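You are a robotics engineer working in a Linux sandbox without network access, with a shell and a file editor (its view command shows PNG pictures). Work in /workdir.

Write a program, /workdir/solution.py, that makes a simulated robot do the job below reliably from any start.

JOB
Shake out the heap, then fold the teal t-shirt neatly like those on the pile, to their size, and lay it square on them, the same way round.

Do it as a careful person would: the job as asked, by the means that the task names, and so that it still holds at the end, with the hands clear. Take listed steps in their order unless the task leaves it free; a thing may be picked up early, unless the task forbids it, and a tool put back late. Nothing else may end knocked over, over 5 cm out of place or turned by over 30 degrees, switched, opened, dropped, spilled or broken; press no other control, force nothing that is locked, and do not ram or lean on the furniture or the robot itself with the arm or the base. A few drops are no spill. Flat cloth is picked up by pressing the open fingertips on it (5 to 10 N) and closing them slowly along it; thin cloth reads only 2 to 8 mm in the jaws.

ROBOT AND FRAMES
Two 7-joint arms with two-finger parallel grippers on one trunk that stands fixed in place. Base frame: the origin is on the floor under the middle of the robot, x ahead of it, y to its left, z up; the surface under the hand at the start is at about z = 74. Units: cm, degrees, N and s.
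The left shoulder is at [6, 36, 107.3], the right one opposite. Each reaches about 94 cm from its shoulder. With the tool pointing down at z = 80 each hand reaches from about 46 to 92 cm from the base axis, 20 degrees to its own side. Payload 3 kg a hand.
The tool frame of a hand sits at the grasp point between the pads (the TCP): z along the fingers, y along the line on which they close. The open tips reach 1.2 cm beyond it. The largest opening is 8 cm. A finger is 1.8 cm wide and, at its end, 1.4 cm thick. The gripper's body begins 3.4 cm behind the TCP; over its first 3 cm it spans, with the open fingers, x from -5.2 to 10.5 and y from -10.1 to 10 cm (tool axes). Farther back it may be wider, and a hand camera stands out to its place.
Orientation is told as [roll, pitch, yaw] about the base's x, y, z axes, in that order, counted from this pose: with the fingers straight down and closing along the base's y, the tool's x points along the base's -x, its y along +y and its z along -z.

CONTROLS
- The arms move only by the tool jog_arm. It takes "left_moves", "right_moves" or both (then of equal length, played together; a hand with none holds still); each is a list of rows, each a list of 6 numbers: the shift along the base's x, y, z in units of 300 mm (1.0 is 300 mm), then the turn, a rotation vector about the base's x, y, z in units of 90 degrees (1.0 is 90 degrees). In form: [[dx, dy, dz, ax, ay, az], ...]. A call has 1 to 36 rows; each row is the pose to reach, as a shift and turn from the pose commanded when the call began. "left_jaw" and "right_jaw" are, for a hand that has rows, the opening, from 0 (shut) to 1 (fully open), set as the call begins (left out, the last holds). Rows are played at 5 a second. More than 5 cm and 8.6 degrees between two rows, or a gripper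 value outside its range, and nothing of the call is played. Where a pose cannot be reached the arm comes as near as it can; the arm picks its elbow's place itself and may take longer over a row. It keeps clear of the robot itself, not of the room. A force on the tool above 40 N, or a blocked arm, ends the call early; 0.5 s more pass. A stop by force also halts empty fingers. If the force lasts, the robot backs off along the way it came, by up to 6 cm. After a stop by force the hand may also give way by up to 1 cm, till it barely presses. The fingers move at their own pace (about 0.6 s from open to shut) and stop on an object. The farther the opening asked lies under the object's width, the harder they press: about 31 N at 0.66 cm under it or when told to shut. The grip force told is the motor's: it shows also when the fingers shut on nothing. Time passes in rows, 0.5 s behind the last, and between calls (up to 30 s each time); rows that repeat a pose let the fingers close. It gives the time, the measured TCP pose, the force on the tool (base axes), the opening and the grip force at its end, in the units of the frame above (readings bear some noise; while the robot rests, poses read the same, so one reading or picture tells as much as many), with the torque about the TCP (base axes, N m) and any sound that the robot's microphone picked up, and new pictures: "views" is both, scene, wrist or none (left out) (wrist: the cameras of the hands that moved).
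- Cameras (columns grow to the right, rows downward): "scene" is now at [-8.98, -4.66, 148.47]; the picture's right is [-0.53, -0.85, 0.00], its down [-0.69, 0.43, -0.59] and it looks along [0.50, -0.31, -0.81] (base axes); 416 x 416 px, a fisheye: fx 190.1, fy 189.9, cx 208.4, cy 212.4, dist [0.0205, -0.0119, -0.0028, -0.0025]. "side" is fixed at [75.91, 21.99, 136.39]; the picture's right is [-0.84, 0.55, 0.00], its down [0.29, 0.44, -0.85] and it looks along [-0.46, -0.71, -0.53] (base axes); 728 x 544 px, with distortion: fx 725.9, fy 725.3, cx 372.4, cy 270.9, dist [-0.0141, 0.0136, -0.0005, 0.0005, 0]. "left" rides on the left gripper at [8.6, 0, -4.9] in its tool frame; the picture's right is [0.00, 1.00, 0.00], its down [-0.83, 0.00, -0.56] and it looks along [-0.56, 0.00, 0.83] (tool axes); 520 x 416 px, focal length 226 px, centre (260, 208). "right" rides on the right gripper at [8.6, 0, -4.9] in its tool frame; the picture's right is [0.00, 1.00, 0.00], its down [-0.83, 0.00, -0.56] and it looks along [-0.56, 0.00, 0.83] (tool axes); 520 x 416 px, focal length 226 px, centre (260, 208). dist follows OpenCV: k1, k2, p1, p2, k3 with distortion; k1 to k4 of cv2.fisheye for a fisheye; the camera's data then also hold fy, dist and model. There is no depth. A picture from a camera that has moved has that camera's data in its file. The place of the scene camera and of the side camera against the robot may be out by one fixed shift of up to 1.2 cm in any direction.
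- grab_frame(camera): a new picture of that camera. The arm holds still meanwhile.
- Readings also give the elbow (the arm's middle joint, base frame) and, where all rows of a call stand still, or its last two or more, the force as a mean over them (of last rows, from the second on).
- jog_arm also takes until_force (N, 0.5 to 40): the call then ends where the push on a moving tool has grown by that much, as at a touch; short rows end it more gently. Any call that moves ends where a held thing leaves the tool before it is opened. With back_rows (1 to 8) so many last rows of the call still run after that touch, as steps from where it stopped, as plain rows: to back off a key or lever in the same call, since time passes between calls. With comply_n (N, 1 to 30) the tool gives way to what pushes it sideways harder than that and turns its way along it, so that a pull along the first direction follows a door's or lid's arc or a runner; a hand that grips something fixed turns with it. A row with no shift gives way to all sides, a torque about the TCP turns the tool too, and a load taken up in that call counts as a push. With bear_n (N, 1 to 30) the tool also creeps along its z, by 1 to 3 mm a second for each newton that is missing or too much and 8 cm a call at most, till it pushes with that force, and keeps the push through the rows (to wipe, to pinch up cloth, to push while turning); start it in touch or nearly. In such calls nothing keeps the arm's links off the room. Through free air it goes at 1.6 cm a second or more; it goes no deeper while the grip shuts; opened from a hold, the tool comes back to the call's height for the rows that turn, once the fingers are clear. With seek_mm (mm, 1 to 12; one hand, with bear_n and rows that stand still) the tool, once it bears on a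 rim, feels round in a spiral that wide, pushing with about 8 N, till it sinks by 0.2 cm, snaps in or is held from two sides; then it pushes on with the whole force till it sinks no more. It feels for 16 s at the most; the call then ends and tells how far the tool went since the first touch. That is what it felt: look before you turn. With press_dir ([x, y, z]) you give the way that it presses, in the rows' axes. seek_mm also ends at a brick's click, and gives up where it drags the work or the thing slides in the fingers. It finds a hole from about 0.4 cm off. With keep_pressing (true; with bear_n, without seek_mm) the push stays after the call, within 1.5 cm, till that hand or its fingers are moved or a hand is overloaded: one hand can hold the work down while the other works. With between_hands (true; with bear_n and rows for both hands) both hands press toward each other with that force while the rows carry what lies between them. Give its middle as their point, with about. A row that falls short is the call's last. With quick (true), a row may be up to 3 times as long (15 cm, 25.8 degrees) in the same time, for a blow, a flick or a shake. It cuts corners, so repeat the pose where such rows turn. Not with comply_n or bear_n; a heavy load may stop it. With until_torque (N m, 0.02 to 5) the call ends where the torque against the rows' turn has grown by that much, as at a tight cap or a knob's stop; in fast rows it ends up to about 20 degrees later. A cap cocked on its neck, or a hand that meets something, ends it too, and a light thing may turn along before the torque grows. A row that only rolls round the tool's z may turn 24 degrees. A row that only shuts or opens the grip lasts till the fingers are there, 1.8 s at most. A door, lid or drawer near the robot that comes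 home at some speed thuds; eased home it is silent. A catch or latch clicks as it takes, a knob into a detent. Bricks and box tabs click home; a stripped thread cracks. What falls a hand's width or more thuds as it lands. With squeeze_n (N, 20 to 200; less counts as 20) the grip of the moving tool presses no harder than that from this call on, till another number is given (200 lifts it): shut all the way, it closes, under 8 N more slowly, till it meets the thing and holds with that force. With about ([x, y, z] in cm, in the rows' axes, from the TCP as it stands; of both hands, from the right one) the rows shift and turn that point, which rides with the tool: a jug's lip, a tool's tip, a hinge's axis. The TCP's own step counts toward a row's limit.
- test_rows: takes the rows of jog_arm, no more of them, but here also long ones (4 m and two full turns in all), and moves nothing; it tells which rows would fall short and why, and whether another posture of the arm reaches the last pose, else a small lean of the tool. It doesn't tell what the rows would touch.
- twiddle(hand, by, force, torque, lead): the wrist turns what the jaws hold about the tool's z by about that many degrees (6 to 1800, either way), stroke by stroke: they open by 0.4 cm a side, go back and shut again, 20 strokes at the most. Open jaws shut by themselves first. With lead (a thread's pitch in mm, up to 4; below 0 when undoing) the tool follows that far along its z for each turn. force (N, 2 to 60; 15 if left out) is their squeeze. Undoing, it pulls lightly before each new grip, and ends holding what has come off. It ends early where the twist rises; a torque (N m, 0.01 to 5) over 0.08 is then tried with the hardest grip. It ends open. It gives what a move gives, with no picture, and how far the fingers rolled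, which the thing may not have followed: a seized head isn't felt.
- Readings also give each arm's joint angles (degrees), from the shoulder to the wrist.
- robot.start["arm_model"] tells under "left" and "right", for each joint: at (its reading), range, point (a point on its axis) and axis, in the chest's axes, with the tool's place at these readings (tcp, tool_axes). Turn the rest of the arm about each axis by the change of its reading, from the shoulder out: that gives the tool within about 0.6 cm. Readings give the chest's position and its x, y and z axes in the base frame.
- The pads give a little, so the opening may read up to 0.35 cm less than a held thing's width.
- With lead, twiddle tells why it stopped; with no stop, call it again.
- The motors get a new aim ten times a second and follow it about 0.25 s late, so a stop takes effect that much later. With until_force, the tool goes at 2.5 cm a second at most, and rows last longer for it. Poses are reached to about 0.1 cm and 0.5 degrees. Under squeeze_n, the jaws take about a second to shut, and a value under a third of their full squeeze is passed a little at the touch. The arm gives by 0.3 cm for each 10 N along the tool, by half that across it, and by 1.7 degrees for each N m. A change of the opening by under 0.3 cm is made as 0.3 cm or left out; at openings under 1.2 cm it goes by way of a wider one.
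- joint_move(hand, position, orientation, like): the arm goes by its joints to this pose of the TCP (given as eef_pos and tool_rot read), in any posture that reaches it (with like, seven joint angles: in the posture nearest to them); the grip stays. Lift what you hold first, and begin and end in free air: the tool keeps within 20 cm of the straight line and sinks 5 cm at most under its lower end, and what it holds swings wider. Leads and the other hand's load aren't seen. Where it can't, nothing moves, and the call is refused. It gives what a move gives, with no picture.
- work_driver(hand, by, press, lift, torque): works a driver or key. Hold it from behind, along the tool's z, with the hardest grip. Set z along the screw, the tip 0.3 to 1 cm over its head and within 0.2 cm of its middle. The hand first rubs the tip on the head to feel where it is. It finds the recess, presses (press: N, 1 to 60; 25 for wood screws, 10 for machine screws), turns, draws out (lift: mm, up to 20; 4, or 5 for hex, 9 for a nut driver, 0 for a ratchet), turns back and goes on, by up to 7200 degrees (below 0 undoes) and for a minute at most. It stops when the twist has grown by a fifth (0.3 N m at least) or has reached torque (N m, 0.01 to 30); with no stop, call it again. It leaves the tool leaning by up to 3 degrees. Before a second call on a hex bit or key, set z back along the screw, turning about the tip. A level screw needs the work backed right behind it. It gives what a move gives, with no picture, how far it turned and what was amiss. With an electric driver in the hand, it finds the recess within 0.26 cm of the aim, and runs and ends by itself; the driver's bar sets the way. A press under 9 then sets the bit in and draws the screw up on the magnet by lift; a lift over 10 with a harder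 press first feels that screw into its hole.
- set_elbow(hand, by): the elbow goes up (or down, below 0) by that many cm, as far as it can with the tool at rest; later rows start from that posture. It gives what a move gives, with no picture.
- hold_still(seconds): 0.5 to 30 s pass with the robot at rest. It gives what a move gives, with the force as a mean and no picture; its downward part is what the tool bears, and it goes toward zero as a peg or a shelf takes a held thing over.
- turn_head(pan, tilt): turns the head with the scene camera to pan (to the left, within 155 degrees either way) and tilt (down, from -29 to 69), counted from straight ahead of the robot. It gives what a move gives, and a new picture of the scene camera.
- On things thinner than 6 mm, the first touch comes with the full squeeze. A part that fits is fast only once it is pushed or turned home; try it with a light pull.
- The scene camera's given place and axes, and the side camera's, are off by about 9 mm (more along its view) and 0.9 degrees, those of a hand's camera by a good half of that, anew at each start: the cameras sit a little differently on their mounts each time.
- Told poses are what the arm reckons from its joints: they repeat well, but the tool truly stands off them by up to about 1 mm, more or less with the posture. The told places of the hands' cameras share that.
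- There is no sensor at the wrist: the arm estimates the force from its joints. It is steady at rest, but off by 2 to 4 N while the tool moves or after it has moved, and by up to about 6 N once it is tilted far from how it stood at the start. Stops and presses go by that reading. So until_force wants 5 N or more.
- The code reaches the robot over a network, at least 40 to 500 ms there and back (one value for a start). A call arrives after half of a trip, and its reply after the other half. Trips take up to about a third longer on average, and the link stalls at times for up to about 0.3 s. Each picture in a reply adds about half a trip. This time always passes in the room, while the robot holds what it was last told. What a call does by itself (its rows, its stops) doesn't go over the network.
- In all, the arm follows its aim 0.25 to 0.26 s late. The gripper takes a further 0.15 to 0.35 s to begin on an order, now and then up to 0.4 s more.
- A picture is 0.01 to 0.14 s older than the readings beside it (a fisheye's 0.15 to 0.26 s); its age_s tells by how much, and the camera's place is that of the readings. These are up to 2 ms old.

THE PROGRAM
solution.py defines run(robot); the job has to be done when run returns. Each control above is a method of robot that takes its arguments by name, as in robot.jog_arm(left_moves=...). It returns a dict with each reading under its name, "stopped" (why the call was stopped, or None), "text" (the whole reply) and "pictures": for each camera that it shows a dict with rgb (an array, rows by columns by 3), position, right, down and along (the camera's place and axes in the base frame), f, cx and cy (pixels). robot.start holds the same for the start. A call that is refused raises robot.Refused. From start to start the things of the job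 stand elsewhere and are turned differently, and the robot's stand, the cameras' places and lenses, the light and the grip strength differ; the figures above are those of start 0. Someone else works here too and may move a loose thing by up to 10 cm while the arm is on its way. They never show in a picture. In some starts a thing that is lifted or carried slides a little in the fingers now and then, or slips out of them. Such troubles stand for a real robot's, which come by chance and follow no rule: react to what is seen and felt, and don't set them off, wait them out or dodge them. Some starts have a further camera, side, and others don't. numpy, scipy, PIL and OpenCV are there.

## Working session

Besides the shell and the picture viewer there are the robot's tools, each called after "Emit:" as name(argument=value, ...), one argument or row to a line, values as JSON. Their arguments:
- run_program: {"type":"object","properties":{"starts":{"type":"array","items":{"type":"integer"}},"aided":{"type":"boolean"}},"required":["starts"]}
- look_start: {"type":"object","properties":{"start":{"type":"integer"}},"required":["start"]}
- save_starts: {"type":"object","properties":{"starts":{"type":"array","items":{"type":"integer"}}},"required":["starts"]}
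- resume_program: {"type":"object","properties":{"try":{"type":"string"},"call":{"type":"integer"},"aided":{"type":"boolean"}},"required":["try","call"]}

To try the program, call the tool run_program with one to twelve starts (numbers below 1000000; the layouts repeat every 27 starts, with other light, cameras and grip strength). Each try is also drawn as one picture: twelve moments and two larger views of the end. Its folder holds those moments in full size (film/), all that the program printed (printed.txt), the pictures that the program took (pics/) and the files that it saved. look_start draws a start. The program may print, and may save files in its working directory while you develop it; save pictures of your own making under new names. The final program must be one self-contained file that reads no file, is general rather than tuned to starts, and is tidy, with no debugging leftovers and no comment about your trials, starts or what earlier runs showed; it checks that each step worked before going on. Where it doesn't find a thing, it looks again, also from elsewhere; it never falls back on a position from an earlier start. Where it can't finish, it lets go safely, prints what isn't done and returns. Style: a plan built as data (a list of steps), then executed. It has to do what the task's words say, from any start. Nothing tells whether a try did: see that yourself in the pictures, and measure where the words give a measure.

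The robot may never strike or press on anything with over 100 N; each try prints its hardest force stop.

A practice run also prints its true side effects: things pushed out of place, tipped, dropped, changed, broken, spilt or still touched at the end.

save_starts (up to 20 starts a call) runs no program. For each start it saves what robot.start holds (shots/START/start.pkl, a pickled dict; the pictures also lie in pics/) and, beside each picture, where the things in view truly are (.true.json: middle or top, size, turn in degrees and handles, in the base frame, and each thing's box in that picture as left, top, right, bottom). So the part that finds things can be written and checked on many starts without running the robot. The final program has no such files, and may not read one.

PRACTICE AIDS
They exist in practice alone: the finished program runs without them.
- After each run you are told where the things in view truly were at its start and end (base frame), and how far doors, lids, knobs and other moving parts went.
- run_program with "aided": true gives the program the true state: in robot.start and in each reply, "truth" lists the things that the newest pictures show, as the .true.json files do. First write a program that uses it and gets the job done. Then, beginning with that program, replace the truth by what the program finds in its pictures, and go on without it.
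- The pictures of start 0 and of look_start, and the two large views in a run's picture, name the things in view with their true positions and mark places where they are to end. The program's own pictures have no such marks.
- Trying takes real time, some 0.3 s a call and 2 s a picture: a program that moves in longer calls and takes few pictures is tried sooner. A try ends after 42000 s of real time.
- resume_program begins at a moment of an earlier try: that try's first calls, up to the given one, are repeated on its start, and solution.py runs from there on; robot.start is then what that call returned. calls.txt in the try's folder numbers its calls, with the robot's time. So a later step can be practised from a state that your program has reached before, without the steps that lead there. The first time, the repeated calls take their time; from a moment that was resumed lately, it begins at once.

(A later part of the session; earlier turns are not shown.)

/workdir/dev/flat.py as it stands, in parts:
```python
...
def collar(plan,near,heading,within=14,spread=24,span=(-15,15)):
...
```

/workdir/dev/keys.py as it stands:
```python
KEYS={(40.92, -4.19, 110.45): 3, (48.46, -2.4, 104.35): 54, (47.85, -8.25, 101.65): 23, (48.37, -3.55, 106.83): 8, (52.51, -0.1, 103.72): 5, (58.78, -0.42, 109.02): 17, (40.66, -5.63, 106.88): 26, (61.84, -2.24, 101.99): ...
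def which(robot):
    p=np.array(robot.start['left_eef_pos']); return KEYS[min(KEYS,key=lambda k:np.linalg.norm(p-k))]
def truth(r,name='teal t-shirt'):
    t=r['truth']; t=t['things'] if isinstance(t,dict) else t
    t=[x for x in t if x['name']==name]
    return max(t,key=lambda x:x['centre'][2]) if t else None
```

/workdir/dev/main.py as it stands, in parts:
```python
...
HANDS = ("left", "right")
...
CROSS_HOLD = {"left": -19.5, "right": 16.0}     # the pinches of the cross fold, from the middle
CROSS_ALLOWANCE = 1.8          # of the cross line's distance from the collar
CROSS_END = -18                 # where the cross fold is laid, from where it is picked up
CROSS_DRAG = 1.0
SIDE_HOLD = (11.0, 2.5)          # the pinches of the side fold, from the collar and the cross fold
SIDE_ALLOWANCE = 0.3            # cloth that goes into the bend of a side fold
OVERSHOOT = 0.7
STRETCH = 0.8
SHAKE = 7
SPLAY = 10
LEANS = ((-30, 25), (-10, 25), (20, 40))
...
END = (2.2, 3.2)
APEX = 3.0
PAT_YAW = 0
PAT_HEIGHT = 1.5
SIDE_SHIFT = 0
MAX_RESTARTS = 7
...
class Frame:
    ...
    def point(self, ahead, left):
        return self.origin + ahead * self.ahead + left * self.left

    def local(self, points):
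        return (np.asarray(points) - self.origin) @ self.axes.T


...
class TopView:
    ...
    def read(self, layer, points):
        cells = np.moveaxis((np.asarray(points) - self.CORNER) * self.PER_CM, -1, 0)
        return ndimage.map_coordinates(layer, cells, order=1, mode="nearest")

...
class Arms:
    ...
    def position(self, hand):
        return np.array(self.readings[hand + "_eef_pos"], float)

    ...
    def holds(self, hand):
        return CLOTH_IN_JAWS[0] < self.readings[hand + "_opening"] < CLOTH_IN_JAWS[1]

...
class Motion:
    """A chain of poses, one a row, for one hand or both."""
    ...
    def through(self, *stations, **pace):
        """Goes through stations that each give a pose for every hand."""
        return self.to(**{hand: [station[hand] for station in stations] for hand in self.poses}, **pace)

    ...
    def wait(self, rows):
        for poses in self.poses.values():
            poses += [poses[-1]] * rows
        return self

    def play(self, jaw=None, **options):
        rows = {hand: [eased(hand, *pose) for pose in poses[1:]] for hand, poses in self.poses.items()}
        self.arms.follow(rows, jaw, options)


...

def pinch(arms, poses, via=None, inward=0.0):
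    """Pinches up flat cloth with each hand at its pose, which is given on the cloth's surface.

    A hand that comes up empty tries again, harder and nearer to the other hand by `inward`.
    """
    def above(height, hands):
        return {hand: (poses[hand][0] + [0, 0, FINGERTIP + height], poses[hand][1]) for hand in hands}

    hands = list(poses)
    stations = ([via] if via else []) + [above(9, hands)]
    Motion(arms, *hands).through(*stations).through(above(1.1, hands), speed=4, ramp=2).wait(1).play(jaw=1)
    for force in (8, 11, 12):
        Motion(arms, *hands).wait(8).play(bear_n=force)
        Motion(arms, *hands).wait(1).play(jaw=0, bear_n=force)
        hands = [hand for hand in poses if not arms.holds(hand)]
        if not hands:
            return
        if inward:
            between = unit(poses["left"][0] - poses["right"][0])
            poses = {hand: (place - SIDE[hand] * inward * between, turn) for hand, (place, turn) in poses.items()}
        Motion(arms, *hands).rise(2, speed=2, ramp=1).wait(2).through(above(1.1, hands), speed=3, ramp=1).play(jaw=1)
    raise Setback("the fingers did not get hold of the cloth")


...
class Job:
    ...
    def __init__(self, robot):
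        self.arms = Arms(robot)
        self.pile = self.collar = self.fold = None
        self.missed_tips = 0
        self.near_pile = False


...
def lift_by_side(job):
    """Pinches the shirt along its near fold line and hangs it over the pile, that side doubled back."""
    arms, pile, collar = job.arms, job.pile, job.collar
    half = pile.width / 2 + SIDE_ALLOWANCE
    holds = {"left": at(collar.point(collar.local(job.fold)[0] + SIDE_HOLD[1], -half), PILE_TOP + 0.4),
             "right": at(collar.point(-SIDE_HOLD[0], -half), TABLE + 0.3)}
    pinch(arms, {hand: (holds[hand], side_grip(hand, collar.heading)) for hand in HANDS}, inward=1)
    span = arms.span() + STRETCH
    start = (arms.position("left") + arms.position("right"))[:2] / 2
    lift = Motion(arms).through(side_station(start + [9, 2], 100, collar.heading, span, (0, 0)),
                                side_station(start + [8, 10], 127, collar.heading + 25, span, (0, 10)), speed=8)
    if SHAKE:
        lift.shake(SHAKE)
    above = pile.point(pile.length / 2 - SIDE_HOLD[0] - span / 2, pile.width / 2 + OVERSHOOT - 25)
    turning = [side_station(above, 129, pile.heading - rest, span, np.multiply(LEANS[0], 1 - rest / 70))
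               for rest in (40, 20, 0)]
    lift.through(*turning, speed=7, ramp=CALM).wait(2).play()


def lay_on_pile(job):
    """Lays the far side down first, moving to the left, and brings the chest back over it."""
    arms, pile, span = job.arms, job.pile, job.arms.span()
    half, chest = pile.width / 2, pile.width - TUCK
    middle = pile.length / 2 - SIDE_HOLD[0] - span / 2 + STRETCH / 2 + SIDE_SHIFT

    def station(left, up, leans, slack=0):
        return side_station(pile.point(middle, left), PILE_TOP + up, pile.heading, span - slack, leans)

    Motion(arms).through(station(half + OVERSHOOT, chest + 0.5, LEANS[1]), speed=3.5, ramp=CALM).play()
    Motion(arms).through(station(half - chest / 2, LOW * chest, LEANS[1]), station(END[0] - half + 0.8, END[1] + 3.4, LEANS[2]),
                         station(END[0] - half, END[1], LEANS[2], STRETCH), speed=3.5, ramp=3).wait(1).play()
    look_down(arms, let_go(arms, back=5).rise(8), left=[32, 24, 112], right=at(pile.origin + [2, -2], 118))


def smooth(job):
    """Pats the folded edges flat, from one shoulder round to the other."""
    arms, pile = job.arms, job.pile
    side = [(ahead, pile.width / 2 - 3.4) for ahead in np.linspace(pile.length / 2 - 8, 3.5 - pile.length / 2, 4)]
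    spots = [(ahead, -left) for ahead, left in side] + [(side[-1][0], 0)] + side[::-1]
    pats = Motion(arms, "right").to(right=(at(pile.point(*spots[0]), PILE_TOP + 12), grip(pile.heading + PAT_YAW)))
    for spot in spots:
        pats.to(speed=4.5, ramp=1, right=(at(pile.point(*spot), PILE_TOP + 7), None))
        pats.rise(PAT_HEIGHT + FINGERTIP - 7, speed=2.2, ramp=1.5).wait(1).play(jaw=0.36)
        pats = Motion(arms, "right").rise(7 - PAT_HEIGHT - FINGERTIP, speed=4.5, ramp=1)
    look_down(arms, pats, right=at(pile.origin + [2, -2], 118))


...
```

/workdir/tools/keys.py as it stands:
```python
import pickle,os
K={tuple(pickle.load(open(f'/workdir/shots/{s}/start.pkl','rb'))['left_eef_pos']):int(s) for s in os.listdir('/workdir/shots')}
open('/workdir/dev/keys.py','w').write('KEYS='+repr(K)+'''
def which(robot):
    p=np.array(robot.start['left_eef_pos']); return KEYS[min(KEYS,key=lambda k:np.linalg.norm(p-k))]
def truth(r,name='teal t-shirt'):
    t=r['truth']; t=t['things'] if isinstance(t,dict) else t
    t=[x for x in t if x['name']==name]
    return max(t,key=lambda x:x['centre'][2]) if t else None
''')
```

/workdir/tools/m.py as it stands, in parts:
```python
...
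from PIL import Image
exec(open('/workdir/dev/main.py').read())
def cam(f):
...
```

View /tmp/n01.png

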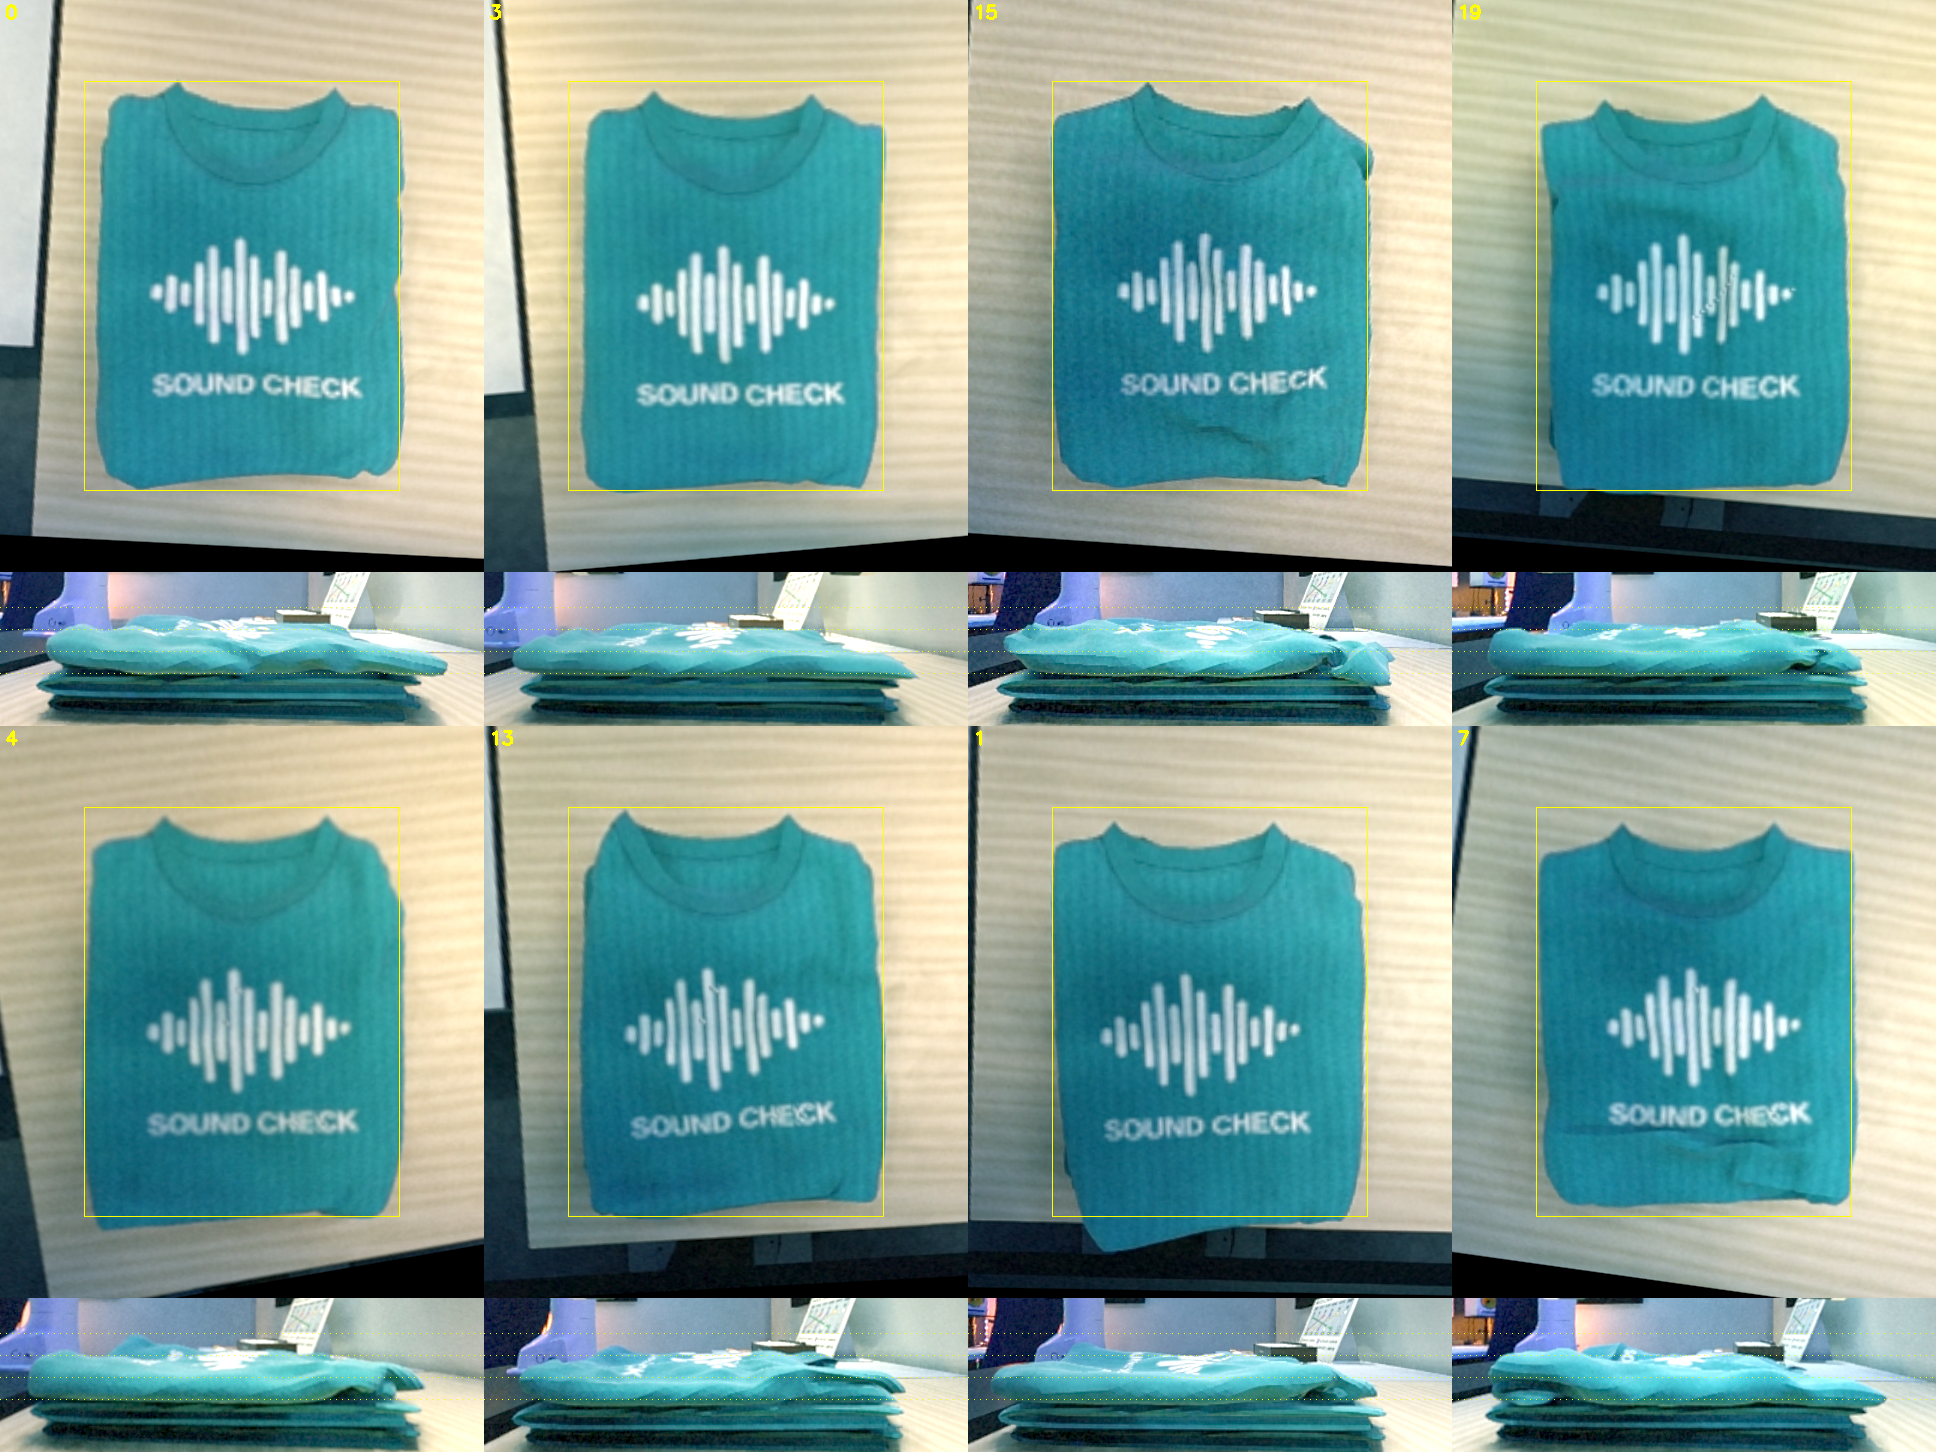

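```bash
cd /workdir && cp dev/main.py dev/main_030.py && python - <<'E'
s=open('dev/main.py').read()
def rep(a,b):
    global s
    assert s.count(a)==1,(a,s.count(a))
    s=s.replace(a,b)
rep("CROSS_ALLOWANCE = 1.8 ","CROSS_ALLOWANCE = 1.2 ")
rep("CROSS_END = -18 ","CROSS_END = -15.5 ")
rep("CROSS_DRAG = 1.0","CROSS_DRAG = 3.5")
rep("SIDE_HOLD = (11.0, 2.5) ","SIDE_HOLD = (9.8, 2.5) ")
rep("OVERSHOOT = 0.7","OVERSHOOT = 1.2")
rep("SPLAY = 10","SPLAY = 3\nALL_LAYERS = 0.58")
rep("APEX = 3.0","APEX = 4.5")
rep("PAT_YAW = 0","PAT_YAW = 90")
rep("PAT_HEIGHT = 1.5","PAT_HEIGHT = 1.3\nPAT_INSET = 2.8\nPAT_JAW = 0.45")
rep('''def pinch(arms, poses, via=None, inward=0.0):
    """Pinches up flat cloth with each hand at its pose, which is given on the cloth's surface.

    A hand that comes up empty tries again, harder and nearer to the other hand by `inward`.
    """''','''def pinch(arms, poses, inward=0.0, thickness=0.0):
    """Pinches up flat cloth with each hand at its pose, which is given on the cloth's surface.

    A hand that comes up empty, or with less than `thickness`, tries again: harder, and nearer
    to the other hand by `inward`.
    """''')
rep('''    stations = ([via] if via else []) + [above(9, hands)]
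    Motion(arms, *hands).through(*stations).through(above(1.1, hands), speed=4, ramp=2).wait(1).play(jaw=1)
    for force in (8, 11, 12):
        Motion(arms, *hands).wait(8).play(bear_n=force)
        Motion(arms, *hands).wait(1).play(jaw=0, bear_n=force)
        hands = [hand for hand in poses if not arms.holds(hand)]
''','''    Motion(arms, *hands).through(above(9, hands)).through(above(1.1, hands), speed=4, ramp=2).wait(1).play(jaw=1)
    for force, least in ((8, thickness), (11, 0), (12, 0)):
        Motion(arms, *hands).wait(8).play(bear_n=force)
        Motion(arms, *hands).wait(1).play(jaw=0, bear_n=force)
        hands = [hand for hand in poses if not arms.holds(hand) or arms.readings[hand + "_opening"] < least]
''')
rep('''for hand in HANDS}, inward=1)
    span = arms.span() + STRETCH
    start = (arms.position("left") + arms.position("right"))[:2] / 2
''','''for hand in HANDS}, inward=1.8, thickness=ALL_LAYERS)
    span = arms.span() + STRETCH
    start = (arms.position("left") + arms.position("right"))[:2] / 2
    job.hold = collar.local(start)[0] - collar.local(job.fold)[0] / 2 + SIDE_SHIFT
''')
rep("pile.point(pile.length / 2 - SIDE_HOLD[0] - span / 2, pile.width / 2 + OVERSHOOT - 25)","pile.point(job.hold, pile.width / 2 + OVERSHOOT - 25)")
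rep("    middle = pile.length / 2 - SIDE_HOLD[0] - span / 2 + STRETCH / 2 + SIDE_SHIFT\n","")
rep("pile.point(middle, left)","pile.point(job.hold, left)")
rep("self.pile = self.collar = self.fold = None","self.pile = self.collar = self.fold = self.hold = None")
rep("pile.width / 2 - 3.4)","pile.width / 2 - PAT_INSET)")
rep("play(jaw=0.36)","play(jaw=PAT_JAW)")
open('dev/main.py','w').write(s)
E
grep -h -A1 "pinch<lift_by_side:shut" runs/030_start*/log.txt runs/027_start*/log.txt | grep shut | sed 's/F\[[^]]*\]//g'; grep -h "pinch<fold_across:shut" runs/030_start*/log.txt runs/027_start*/log.txt | sed 's/F\[[^]]*\]//g'
```

```text
#33 pinch<lift_by_side:shut t=114.9 w=356  | l [45.41, -10.74, 79.77]  o0.78 | r [42.63, -33.03, 75.78]  o0.71
#33 pinch<lift_by_side:shut t=108.0 w=283  | l [45.26, -14.63, 79.7]  o0.72 | r [43.49, -37.23, 75.83]  o0.85
#33 pinch<lift_by_side:shut t=112.4 w=340  | l [45.71, -11.76, 79.74]  o0.82 | r [43.06, -32.36, 75.92]  o0.79
#33 pinch<lift_by_side:shut t=116.4 w=347  | l [45.42, -17.83, 79.63]  o0.78 | r [42.82, -39.65, 75.71]  o0.78
#33 pinch<lift_by_side:shut t=124.5 w=285  | l [46.11, -12.73, 79.68]  o0.79 | r [43.44, -36.48, 75.6]  o0.43
#33 pinch<lift_by_side:shut t=127.1 w=282  | l [45.45, -10.16, 79.79]  o0.75 | r [42.8, -35.36, 75.58]  o0.42
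#33 pinch<lift_by_side:shut t=111.9 w=187  | l [45.45, -19.88, 79.72]  o0.66 | r [43.69, -41.34, 75.77]  o0.94
#33 pinch<lift_by_side:shut t=121.4 w=336  | l [44.23, -16.97, 79.75]  o0.78 | r [41.84, -38.58, 75.76]  o0.84
#33 pinch<lift_by_side:shut t=110.8 w=331  | l [45.91, -9.21, 79.73]  o0.81 | r [43.58, -30.28, 75.81]  o0.78
#33 pinch<lift_by_side:shut t=102.3 w=168  | l [46.11, -15.24, 79.72]  o0.78 | r [43.88, -36.44, 75.88]  o0.78
#33 pinch<lift_by_side:shut t=109.1 w=325  | l [44.28, -18.57, 79.84]  o0.94 | r [42.51, -39.14, 75.78]  o0.82
#33 pinch<lift_by_side:shut t=114.4 w=337  | l [45.18, -17.77, 79.74]  o0.63 | r [43.38, -38.1, 75.83]  o0.77
#27 pinch<fold_across:shut t=91.5 w=305  | l [38.81, -28.93, 75.63]  o0.41 | r [74.37, -30.07, 75.6]  o0.61
#27 pinch<fold_across:shut t=85.2 w=178  | l [38.75, -33.25, 75.58]  o0.45 | r [74.1, -34.59, 75.61]  o0.4
#27 pinch<fold_across:shut t=89.7 w=276  | l [39.21, -29.55, 75.62]  o0.46 | r [74.6, -30.82, 75.63]  o0.7
#27 pinch<fold_across:shut t=93.3 w=273  | l [39.2, -35.37, 75.66]  o0.63 | r [74.66, -37.02, 75.61]  o0.48
#27 pinch<fold_across:shut t=100.4 w=284  | l [39.49, -30.5, 75.62]  o0.47 | r [74.91, -31.97, 75.62]  o0.43
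#27 pinch<fold_across:shut t=100.5 w=222  | l [38.75, -28.13, 75.6]  o0.43 | r [74.37, -29.5, 75.62]  o0.46
#27 pinch<fold_across:shut t=92.5 w=309  | l [39.34, -36.77, 75.64]  o0.51 | r [74.53, -38.84, 75.62]  o0.62
#27 pinch<fold_across:shut t=97.5 w=223  | l [37.65, -35.81, 75.7]  o0.37 | r [73.17, -36.72, 75.63]  o0.47
#27 pinch<fold_across:shut t=88.7 w=310  | l [39.14, -27.22, 75.6]  o0.56 | r [74.53, -28.53, 75.62]  o0.39
#27 pinch<fold_across:shut t=82.9 w=148  | l [39.6, -31.94, 75.62]  o0.43 | r [74.95, -34.67, 75.71]  o0.49
#27 pinch<fold_across:shut t=87.1 w=245  | l [37.91, -37.3, 75.61]  o0.78 | r [73.27, -37.85, 75.62]  o0.74
#27 pinch<fold_across:shut t=91.4 w=278  | l [38.93, -35.33, 75.64]  o0.53 | r [74.25, -37.02, 75.61]  o0.42
#27 pinch<fold_across:shut t=88.5 w=325  | l [38.8, -31.41, 75.62]  o0.44 | r [74.28, -32.08, 75.6]  o0.51
#27 pinch<fold_across:shut t=91.4 w=135  | l [38.82, -35.09, 75.59]  o0.4 | r [74.24, -36.89, 75.68]  o0.45
#27 pinch<fold_across:shut t=92.2 w=194  | l [39.35, -31.37, 75.57]  o0.44 | r [74.83, -33.22, 75.62]  o0.44
#27 pinch<fold_across:shut t=89.3 w=151  | l [39.49, -31.74, 75.62]  o0.49 | r [74.81, -33.81, 75.69]  o0.4
#27 pinch<fold_across:shut t=82.8 w=184  | l [38.52, -32.98, 75.61]  o0.42 | r [74.0, -35.47, 75.62]  o0.42
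#27 pinch<fold_across:shut t=91.9 w=162  | l [39.16, -33.66, 75.63]  o0.61 | r [74.73, -34.47, 75.63]  o0.47
#27 pinch<fold_across:shut t=101.4 w=328  | l [38.15, -30.33, 75.6]  o0.43 | r [73.57, -32.54, 75.61]  o0.49
#27 pinch<fold_across:shut t=86.4 w=358  | l [39.0, -36.42, 75.66]  o0.69 | r [74.33, -38.55, 75.67]  o0.45
#27 pinch<fold_across:shut t=91.6 w=327  | l [38.43, -32.09, 75.6]  o0.45 | r [73.98, -33.19, 75.63]  o0.47
#27 pinch<fold_across:shut t=88.0 w=340  | l [38.72, -34.42, 75.63]  o0.52 | r [74.18, -35.79, 75.64]  o0.41
#27 pinch<fold_across:shut t=81.4 w=88  | l [40.57, -38.22, 77.9]  o0.0 | r [73.77, -39.85, 75.65]  o0.0
#31 pinch<fold_across:shut t=90.5 w=271  | l [41.15, -38.0, 77.69]  o0.0 | r [72.56, -39.77, 75.6]  o0.7
#27 pinch<fold_across:shut t=90.9 w=171  | l [38.89, -37.1, 75.64]  o0.45 | r [74.2, -39.37, 75.68]  o0.42
```

```bash
cd /workdir && python - <<'E'
s=open('dev/main.py').read()
def rep(a,b):
    global s
    assert s.count(a)==1,(a,s.count(a))
    s=s.replace(a,b)
rep("def pinch(arms, poses, inward=0.0, thickness=0.0):","def pinch(arms, poses, inward=0.0, enough=lambda hand: True):")
rep("A hand that comes up empty, or with less than `thickness`, tries again: harder, and nearer\n    to the other hand by `inward`.","A hand that comes up empty, or at first without `enough`, tries again: harder, and nearer\n    to the other hand by `inward`.")
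rep("for force, least in ((8, thickness), (11, 0), (12, 0)):","for attempt, force in enumerate((8, 10, 12)):")
rep('''not arms.holds(hand) or arms.readings[hand + "_opening"] < least]''','''not arms.holds(hand) or not (attempt or enough(hand))]''')
rep('''inward=1.8, thickness=ALL_LAYERS)''','''inward=1.8,
          enough=lambda hand: hand == "left" or arms.readings["right_opening"] > ALL_LAYERS)''')
rep("SIDE_SHIFT = 0","SIDE_SHIFT = 0.2")
open('dev/main.py','w').write(s)
E
cat > dev/v3.py <<'E'
MAX_RESTARTS=0; PROFILE=True
VARS={7:{},19:{},15:{},9:{},23:dict(SPLAY=0),1:dict(SPLAY=0),4:dict(SIDE_HOLD=(8.8,2.5)),13:dict(SIDE_HOLD=(8.8,2.5),SPLAY=6),
17:dict(SIDE_HOLD=(6.5,2.5)),18:dict(SIDE_HOLD=(9.8,3.0)),2:dict(CROSS_ALLOWANCE=0.7,SIDE_HOLD=(8.5,2.5)),21:dict(CROSS_ALLOWANCE=0.7,SIDE_HOLD=(8.5,2.5),STRETCH=1.4)}
E
./mk.sh dev/main.py dev/keys.py dev/wrap.py dev/ghost2.py dev/v3.py; python tools/fake2.py 7 | tail -5; tail -5 log.txt; ./mk.sh dev/main.py dev/keys.py dev/wrap.py dev/v3.py; python -c "import solution"
```

```text
The shirt lies folded on the pile.
EXC
tail: cannot open 'log.txt' for reading: No such file or directory
```

Emit:
run_program(
  starts=[7,19,15,9,23,1,4,13,17,18,2,21],
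  aided=true,
)

```text
start 7: the program ran to its end; ended at 149 s after 50 calls; force stops 0; side effects: none; picture: runs/031_start7/film.png
truly, at the start (base frame, cm): teal t-shirt middle [58.0, -39.7, 78.4], its own corners (two of the hem, then the upper outer ends) [[48.6, -40.5, 74.4], [59.1, -37.9, 74.2], [50.0, -52.3, 75.2], [51.1, -33.8, 74.1]], the middle of its top edge [68.9, -42.9, 74.5], 12% lying open; folded teal t-shirt middle [55.7, -12.6, 76.9], turned -82.0 degrees; folded teal t-shirt middle [57.1, -11.2, 74.9], turned -85.0 degrees
truly, at the end (base frame, cm): teal t-shirt middle [54.1, -13.2, 78.7], its own corners (two of the hem, then the upper outer ends) [[65.9, -8.1, 78.4], [63.1, -17.7, 79.7], [60.5, -6.9, 78.9], [61.1, -17.3, 78.0]], the middle of its top edge [72.1, -11.3, 78.1], 29% lying open; folded teal t-shirt middle [57.1, -11.2, 74.9], turned -85.0 degrees; folded teal t-shirt middle [56.9, -7.9, 76.9], turned -91.0 degrees
Trying to check that it lies neatly: the shirt overhangs the pile by 5.0 cm.
Not done: check that it lies neatly.

start 19: the program ran to its end; ended at 155 s after 50 calls; force stops 0; side effects: none; picture: runs/031_start19/film.png
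truly, at the start (base frame, cm): teal t-shirt middle [58.0, -39.7, 78.4], its own corners (two of the hem, then the upper outer ends) [[48.6, -40.5, 74.4], [59.1, -37.9, 74.2], [50.0, -52.3, 75.2], [51.1, -33.8, 74.1]], the middle of its top edge [68.9, -42.9, 74.5], 12% lying open; folded teal t-shirt middle [43.1, -13.4, 76.9], turned -85.0 degrees; folded teal t-shirt middle [44.6, -12.4, 74.9], turned -87.0 degrees
truly, at the end (base frame, cm): teal t-shirt middle [40.6, -13.7, 79.1], its own corners (two of the hem, then the upper outer ends) [[52.4, -9.6, 78.1], [52.0, -16.0, 79.3], [48.3, -7.7, 78.9], [44.9, -18.7, 78.0]], the middle of its top edge [59.2, -11.1, 78.1], 30% lying open; folded teal t-shirt middle [43.2, -13.4, 76.9], turned -85.0 degrees; folded teal t-shirt middle [44.6, -12.4, 74.9], turned -87.0 degrees
Trying to check that it lies neatly: the shirt overhangs the pile by 3.4 cm.
Not done: check that it lies neatly.

start 15: the program ran to its end; ended at 169 s after 50 calls; force stops 0; side effects: none; picture: runs/031_start15/film.png
truly, at the start (base frame, cm): teal t-shirt middle [58.0, -39.7, 78.4], its own corners (two of the hem, then the upper outer ends) [[48.6, -40.5, 74.4], [59.1, -37.9, 74.2], [50.0, -52.3, 75.2], [51.1, -33.8, 74.1]], the middle of its top edge [68.9, -42.9, 74.5], 12% lying open; folded teal t-shirt middle [49.7, -12.7, 76.9], turned -86.0 degrees; folded teal t-shirt middle [51.2, -11.8, 74.9], turned -88.0 degrees
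truly, at the end (base frame, cm): teal t-shirt middle [47.5, -13.4, 79.1], its own corners (two of the hem, then the upper outer ends) [[57.7, -11.5, 78.4], [57.7, -16.2, 78.6], [55.4, -8.0, 78.8], [54.5, -18.7, 78.0]], the middle of its top edge [64.3, -11.3, 78.3], 28% lying open; folded teal t-shirt middle [49.7, -12.7, 76.9], turned -86.0 degrees; folded teal t-shirt middle [51.2, -11.8, 74.9], turned -88.0 degrees
The shirt lies folded on the pile.

start 9: the program ran to its end; ended at 165 s after 50 calls; force stops 0; side effects: none; picture: runs/031_start9/film.png
truly, at the start (base frame, cm): teal t-shirt middle [58.0, -39.7, 78.4], its own corners (two of the hem, then the upper outer ends) [[48.6, -40.5, 74.4], [59.1, -37.9, 74.2], [50.0, -52.3, 75.2], [51.1, -33.8, 74.1]], the middle of its top edge [68.9, -42.9, 74.5], 12% lying open; folded teal t-shirt middle [45.4, -12.9, 76.9], turned -89.0 degrees; folded teal t-shirt middle [47.1, -12.3, 74.9], turned -91.0 degrees
truly, at the end (base frame, cm): teal t-shirt middle [43.2, -12.7, 79.0], its own corners (two of the hem, then the upper outer ends) [[54.4, -10.8, 78.1], [54.6, -16.7, 78.4], [51.7, -7.6, 78.9], [47.7, -18.0, 78.0]], the middle of its top edge [62.3, -12.0, 78.1], 30% lying open; folded teal t-shirt middle [45.4, -12.9, 76.9], turned -89.0 degrees; folded teal t-shirt middle [47.1, -12.3, 74.9], turned -91.0 degrees
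The shirt lies folded on the pile.

start 23: the program ran to its end; ended at 171 s after 53 calls; force stops 0; side effects: none; picture: runs/031_start23/film.png
truly, at the start (base frame, cm): teal t-shirt middle [58.0, -39.7, 78.4], its own corners (two of the hem, then the upper outer ends) [[48.6, -40.5, 74.4], [59.1, -37.9, 74.2], [50.0, -52.3, 75.2], [51.1, -33.8, 74.1]], the middle of its top edge [68.9, -42.9, 74.5], 12% lying open; folded teal t-shirt middle [57.3, -11.9, 76.9], turned -84.0 degrees; folded teal t-shirt middle [58.8, -10.7, 74.9], turned -87.0 degrees
truly, at the end (base frame, cm): teal t-shirt middle [56.4, -13.0, 79.2], its own corners (two of the hem, then the upper outer ends) [[67.8, -6.9, 78.1], [66.7, -19.2, 78.6], [63.9, -9.3, 80.0], [65.3, -12.1, 78.0]], the middle of its top edge [74.0, -12.7, 78.1], 29% lying open; folded teal t-shirt middle [57.4, -11.9, 76.9], turned -84.0 degrees; folded teal t-shirt middle [58.8, -10.7, 74.9], turned -87.0 degrees
Trying to check that it lies neatly: the shirt overhangs the pile by 3.9 cm.
Not done: check that it lies neatly.

start 1: the program ran to its end; ended at 162 s after 50 calls; force stops 0; side effects: none; picture: runs/031_start1/film.png
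truly, at the start (base frame, cm): teal t-shirt middle [58.0, -39.7, 78.4], its own corners (two of the hem, then the upper outer ends) [[48.6, -40.5, 74.4], [59.1, -37.9, 74.2], [50.0, -52.3, 75.2], [51.1, -33.8, 74.1]], the middle of its top edge [68.9, -42.9, 74.5], 12% lying open; folded teal t-shirt middle [43.2, -10.6, 76.9], turned -89.0 degrees; folded teal t-shirt middle [44.9, -10.1, 74.9], turned -91.0 degrees
truly, at the end (base frame, cm): teal t-shirt middle [41.0, -10.5, 79.0], its own corners (two of the hem, then the upper outer ends) [[50.7, -10.9, 78.1], [52.0, -18.3, 78.5], [48.8, -5.5, 78.9], [44.2, -16.1, 78.0]], the middle of its top edge [59.5, -9.1, 78.1], 29% lying open; folded teal t-shirt middle [43.2, -10.6, 76.9], turned -89.0 degrees; folded teal t-shirt middle [44.9, -10.1, 74.9], turned -91.0 degrees
The shirt lies folded on the pile.

start 4: the program ran to its end; ended at 159 s after 50 calls; force stops 0; side effects: none; picture: runs/031_start4/film.png
truly, at the start (base frame, cm): teal t-shirt middle [58.0, -39.7, 78.4], its own corners (two of the hem, then the upper outer ends) [[48.6, -40.5, 74.4], [59.1, -37.9, 74.2], [50.0, -52.3, 75.2], [51.1, -33.8, 74.1]], the middle of its top edge [68.9, -42.9, 74.5], 12% lying open; folded teal t-shirt middle [48.2, -10.5, 76.9], turned -100.0 degrees; folded teal t-shirt middle [49.7, -10.3, 74.9], turned -103.0 degrees
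truly, at the end (base frame, cm): teal t-shirt middle [46.6, -10.3, 79.2], its own corners (two of the hem, then the upper outer ends) [[57.9, -12.1, 78.1], [56.7, -19.3, 78.6], [55.0, -8.0, 79.2], [50.7, -17.1, 78.0]], the middle of its top edge [64.6, -13.3, 78.1], 29% lying open; folded teal t-shirt middle [48.2, -10.5, 76.9], turned -100.0 degrees; folded teal t-shirt middle [49.7, -10.3, 74.9], turned -103.0 degrees
The shirt lies folded on the pile.

start 13: the program ran to its end; ended at 160 s after 50 calls; force stops 0; side effects: none; picture: runs/031_start13/film.png
truly, at the start (base frame, cm): teal t-shirt middle [58.0, -39.7, 78.4], its own corners (two of the hem, then the upper outer ends) [[48.6, -40.5, 74.4], [59.1, -37.9, 74.2], [50.0, -52.3, 75.2], [51.1, -33.8, 74.1]], the middle of its top edge [68.9, -42.9, 74.5], 12% lying open; folded teal t-shirt middle [44.2, -8.2, 76.9], turned -93.0 degrees; folded teal t-shirt middle [45.9, -8.3, 74.9], turned -96.0 degrees; purple patch plug middle [56.5, 31.4, 74.6], turned 90.0 degrees
truly, at the end (base frame, cm): teal t-shirt middle [42.2, -8.6, 79.0], its own corners (two of the hem, then the upper outer ends) [[54.0, -6.4, 78.0], [52.8, -15.3, 78.8], [50.9, -4.1, 79.0], [45.8, -14.0, 78.0]], the middle of its top edge [60.4, -9.0, 78.1], 30% lying open; folded teal t-shirt middle [44.2, -8.2, 76.9], turned -93.0 degrees; folded teal t-shirt middle [45.9, -8.3, 74.9], turned -96.0 degrees
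The shirt lies folded on the pile.

start 17: the program ran to its end; ended at 190 s after 54 calls; force stops 0; side effects: none; picture: runs/031_start17/film.png
truly, at the start (base frame, cm): teal t-shirt middle [58.0, -39.7, 78.4], its own corners (two of the hem, then the upper outer ends) [[48.6, -40.5, 74.4], [59.1, -37.9, 74.2], [50.0, -52.3, 75.2], [51.1, -33.8, 74.1]], the middle of its top edge [68.9, -42.9, 74.5], 12% lying open; folded teal t-shirt middle [57.9, -9.8, 76.9], turned -99.0 degrees; folded teal t-shirt middle [59.5, -9.8, 74.9], turned -101.0 degrees
truly, at the end (base frame, cm): teal t-shirt middle [56.6, -10.1, 79.2], its own corners (two of the hem, then the upper outer ends) [[66.8, -12.4, 78.1], [64.6, -18.8, 78.9], [64.3, -7.0, 80.1], [64.0, -11.7, 78.0]], the middle of its top edge [73.5, -14.7, 78.1], 29% lying open; folded teal t-shirt middle [57.9, -9.8, 76.9], turned -99.0 degrees; folded teal t-shirt middle [59.5, -9.8, 74.9], turned -101.0 degrees
The shirt lies folded on the pile.

start 18: the program ran to its end; ended at 189 s after 50 calls; force stops 0; side effects: none; picture: runs/031_start18/film.png
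truly, at the start (base frame, cm): teal t-shirt middle [58.0, -39.7, 78.4], its own corners (two of the hem, then the upper outer ends) [[48.6, -40.5, 74.4], [59.1, -37.9, 74.2], [50.0, -52.3, 75.2], [51.1, -33.8, 74.1]], the middle of its top edge [68.9, -42.9, 74.5], 12% lying open; folded teal t-shirt middle [50.5, -7.0, 76.9], turned -91.0 degrees; folded teal t-shirt middle [52.2, -6.9, 74.9], turned -94.0 degrees; purple patch plug middle [56.5, 31.4, 74.6], turned 90.0 degrees
truly, at the end (base frame, cm): teal t-shirt middle [48.7, -7.1, 79.1], its own corners (two of the hem, then the upper outer ends) [[60.2, -5.9, 78.2], [61.2, -12.6, 78.9], [56.7, -1.8, 78.9], [54.3, -13.2, 78.0]], the middle of its top edge [66.9, -8.0, 78.1], 28% lying open; folded teal t-shirt middle [50.5, -7.0, 76.9], turned -91.0 degrees; folded teal t-shirt middle [52.2, -6.9, 74.9], turned -94.0 degrees
The shirt lies folded on the pile.

start 2: the program ran to its end; ended at 163 s after 50 calls; force stops 0; side effects: none; picture: runs/031_start2/film.png
truly, at the start (base frame, cm): teal t-shirt middle [58.0, -39.7, 78.4], its own corners (two of the hem, then the upper outer ends) [[48.6, -40.5, 74.4], [59.1, -37.9, 74.2], [50.0, -52.3, 75.2], [51.1, -33.8, 74.1]], the middle of its top edge [68.9, -42.9, 74.5], 12% lying open; folded teal t-shirt middle [47.5, -12.5, 76.9], turned -89.0 degrees; folded teal t-shirt middle [49.2, -12.0, 74.9], turned -92.0 degrees
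truly, at the end (base frame, cm): teal t-shirt middle [46.4, -12.3, 79.1], its own corners (two of the hem, then the upper outer ends) [[59.1, -10.6, 78.1], [58.8, -15.6, 78.5], [52.5, -7.4, 79.0], [52.1, -18.6, 78.0]], the middle of its top edge [64.2, -11.9, 78.1], 28% lying open; folded teal t-shirt middle [47.5, -12.5, 76.9], turned -89.0 degrees; folded teal t-shirt middle [49.2, -12.0, 74.9], turned -92.0 degrees
The shirt lies folded on the pile.

start 21: the program ran to its end; ended at 157 s after 50 calls; force stops 0; side effects: none; picture: runs/031_start21/film.png
truly, at the start (base frame, cm): teal t-shirt middle [58.0, -39.7, 78.4], its own corners (two of the hem, then the upper outer ends) [[48.6, -40.5, 74.4], [59.1, -37.9, 74.2], [50.0, -52.3, 75.2], [51.1, -33.8, 74.1]], the middle of its top edge [68.9, -42.9, 74.5], 12% lying open; folded teal t-shirt middle [49.9, -7.7, 76.9], turned -90.0 degrees; folded teal t-shirt middle [51.6, -7.3, 74.9], turned -92.0 degrees
truly, at the end (base frame, cm): teal t-shirt middle [47.8, -7.8, 79.2], its own corners (two of the hem, then the upper outer ends) [[58.4, -11.2, 78.1], [62.7, -13.6, 78.1], [54.6, -2.3, 78.8], [52.4, -14.6, 78.0]], the middle of its top edge [65.9, -6.9, 78.1], 27% lying open; folded teal t-shirt middle [49.9, -7.7, 76.9], turned -90.0 degrees; folded teal t-shirt middle [51.6, -7.3, 74.9], turned -92.0 degrees
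The shirt lies folded on the pile.
```

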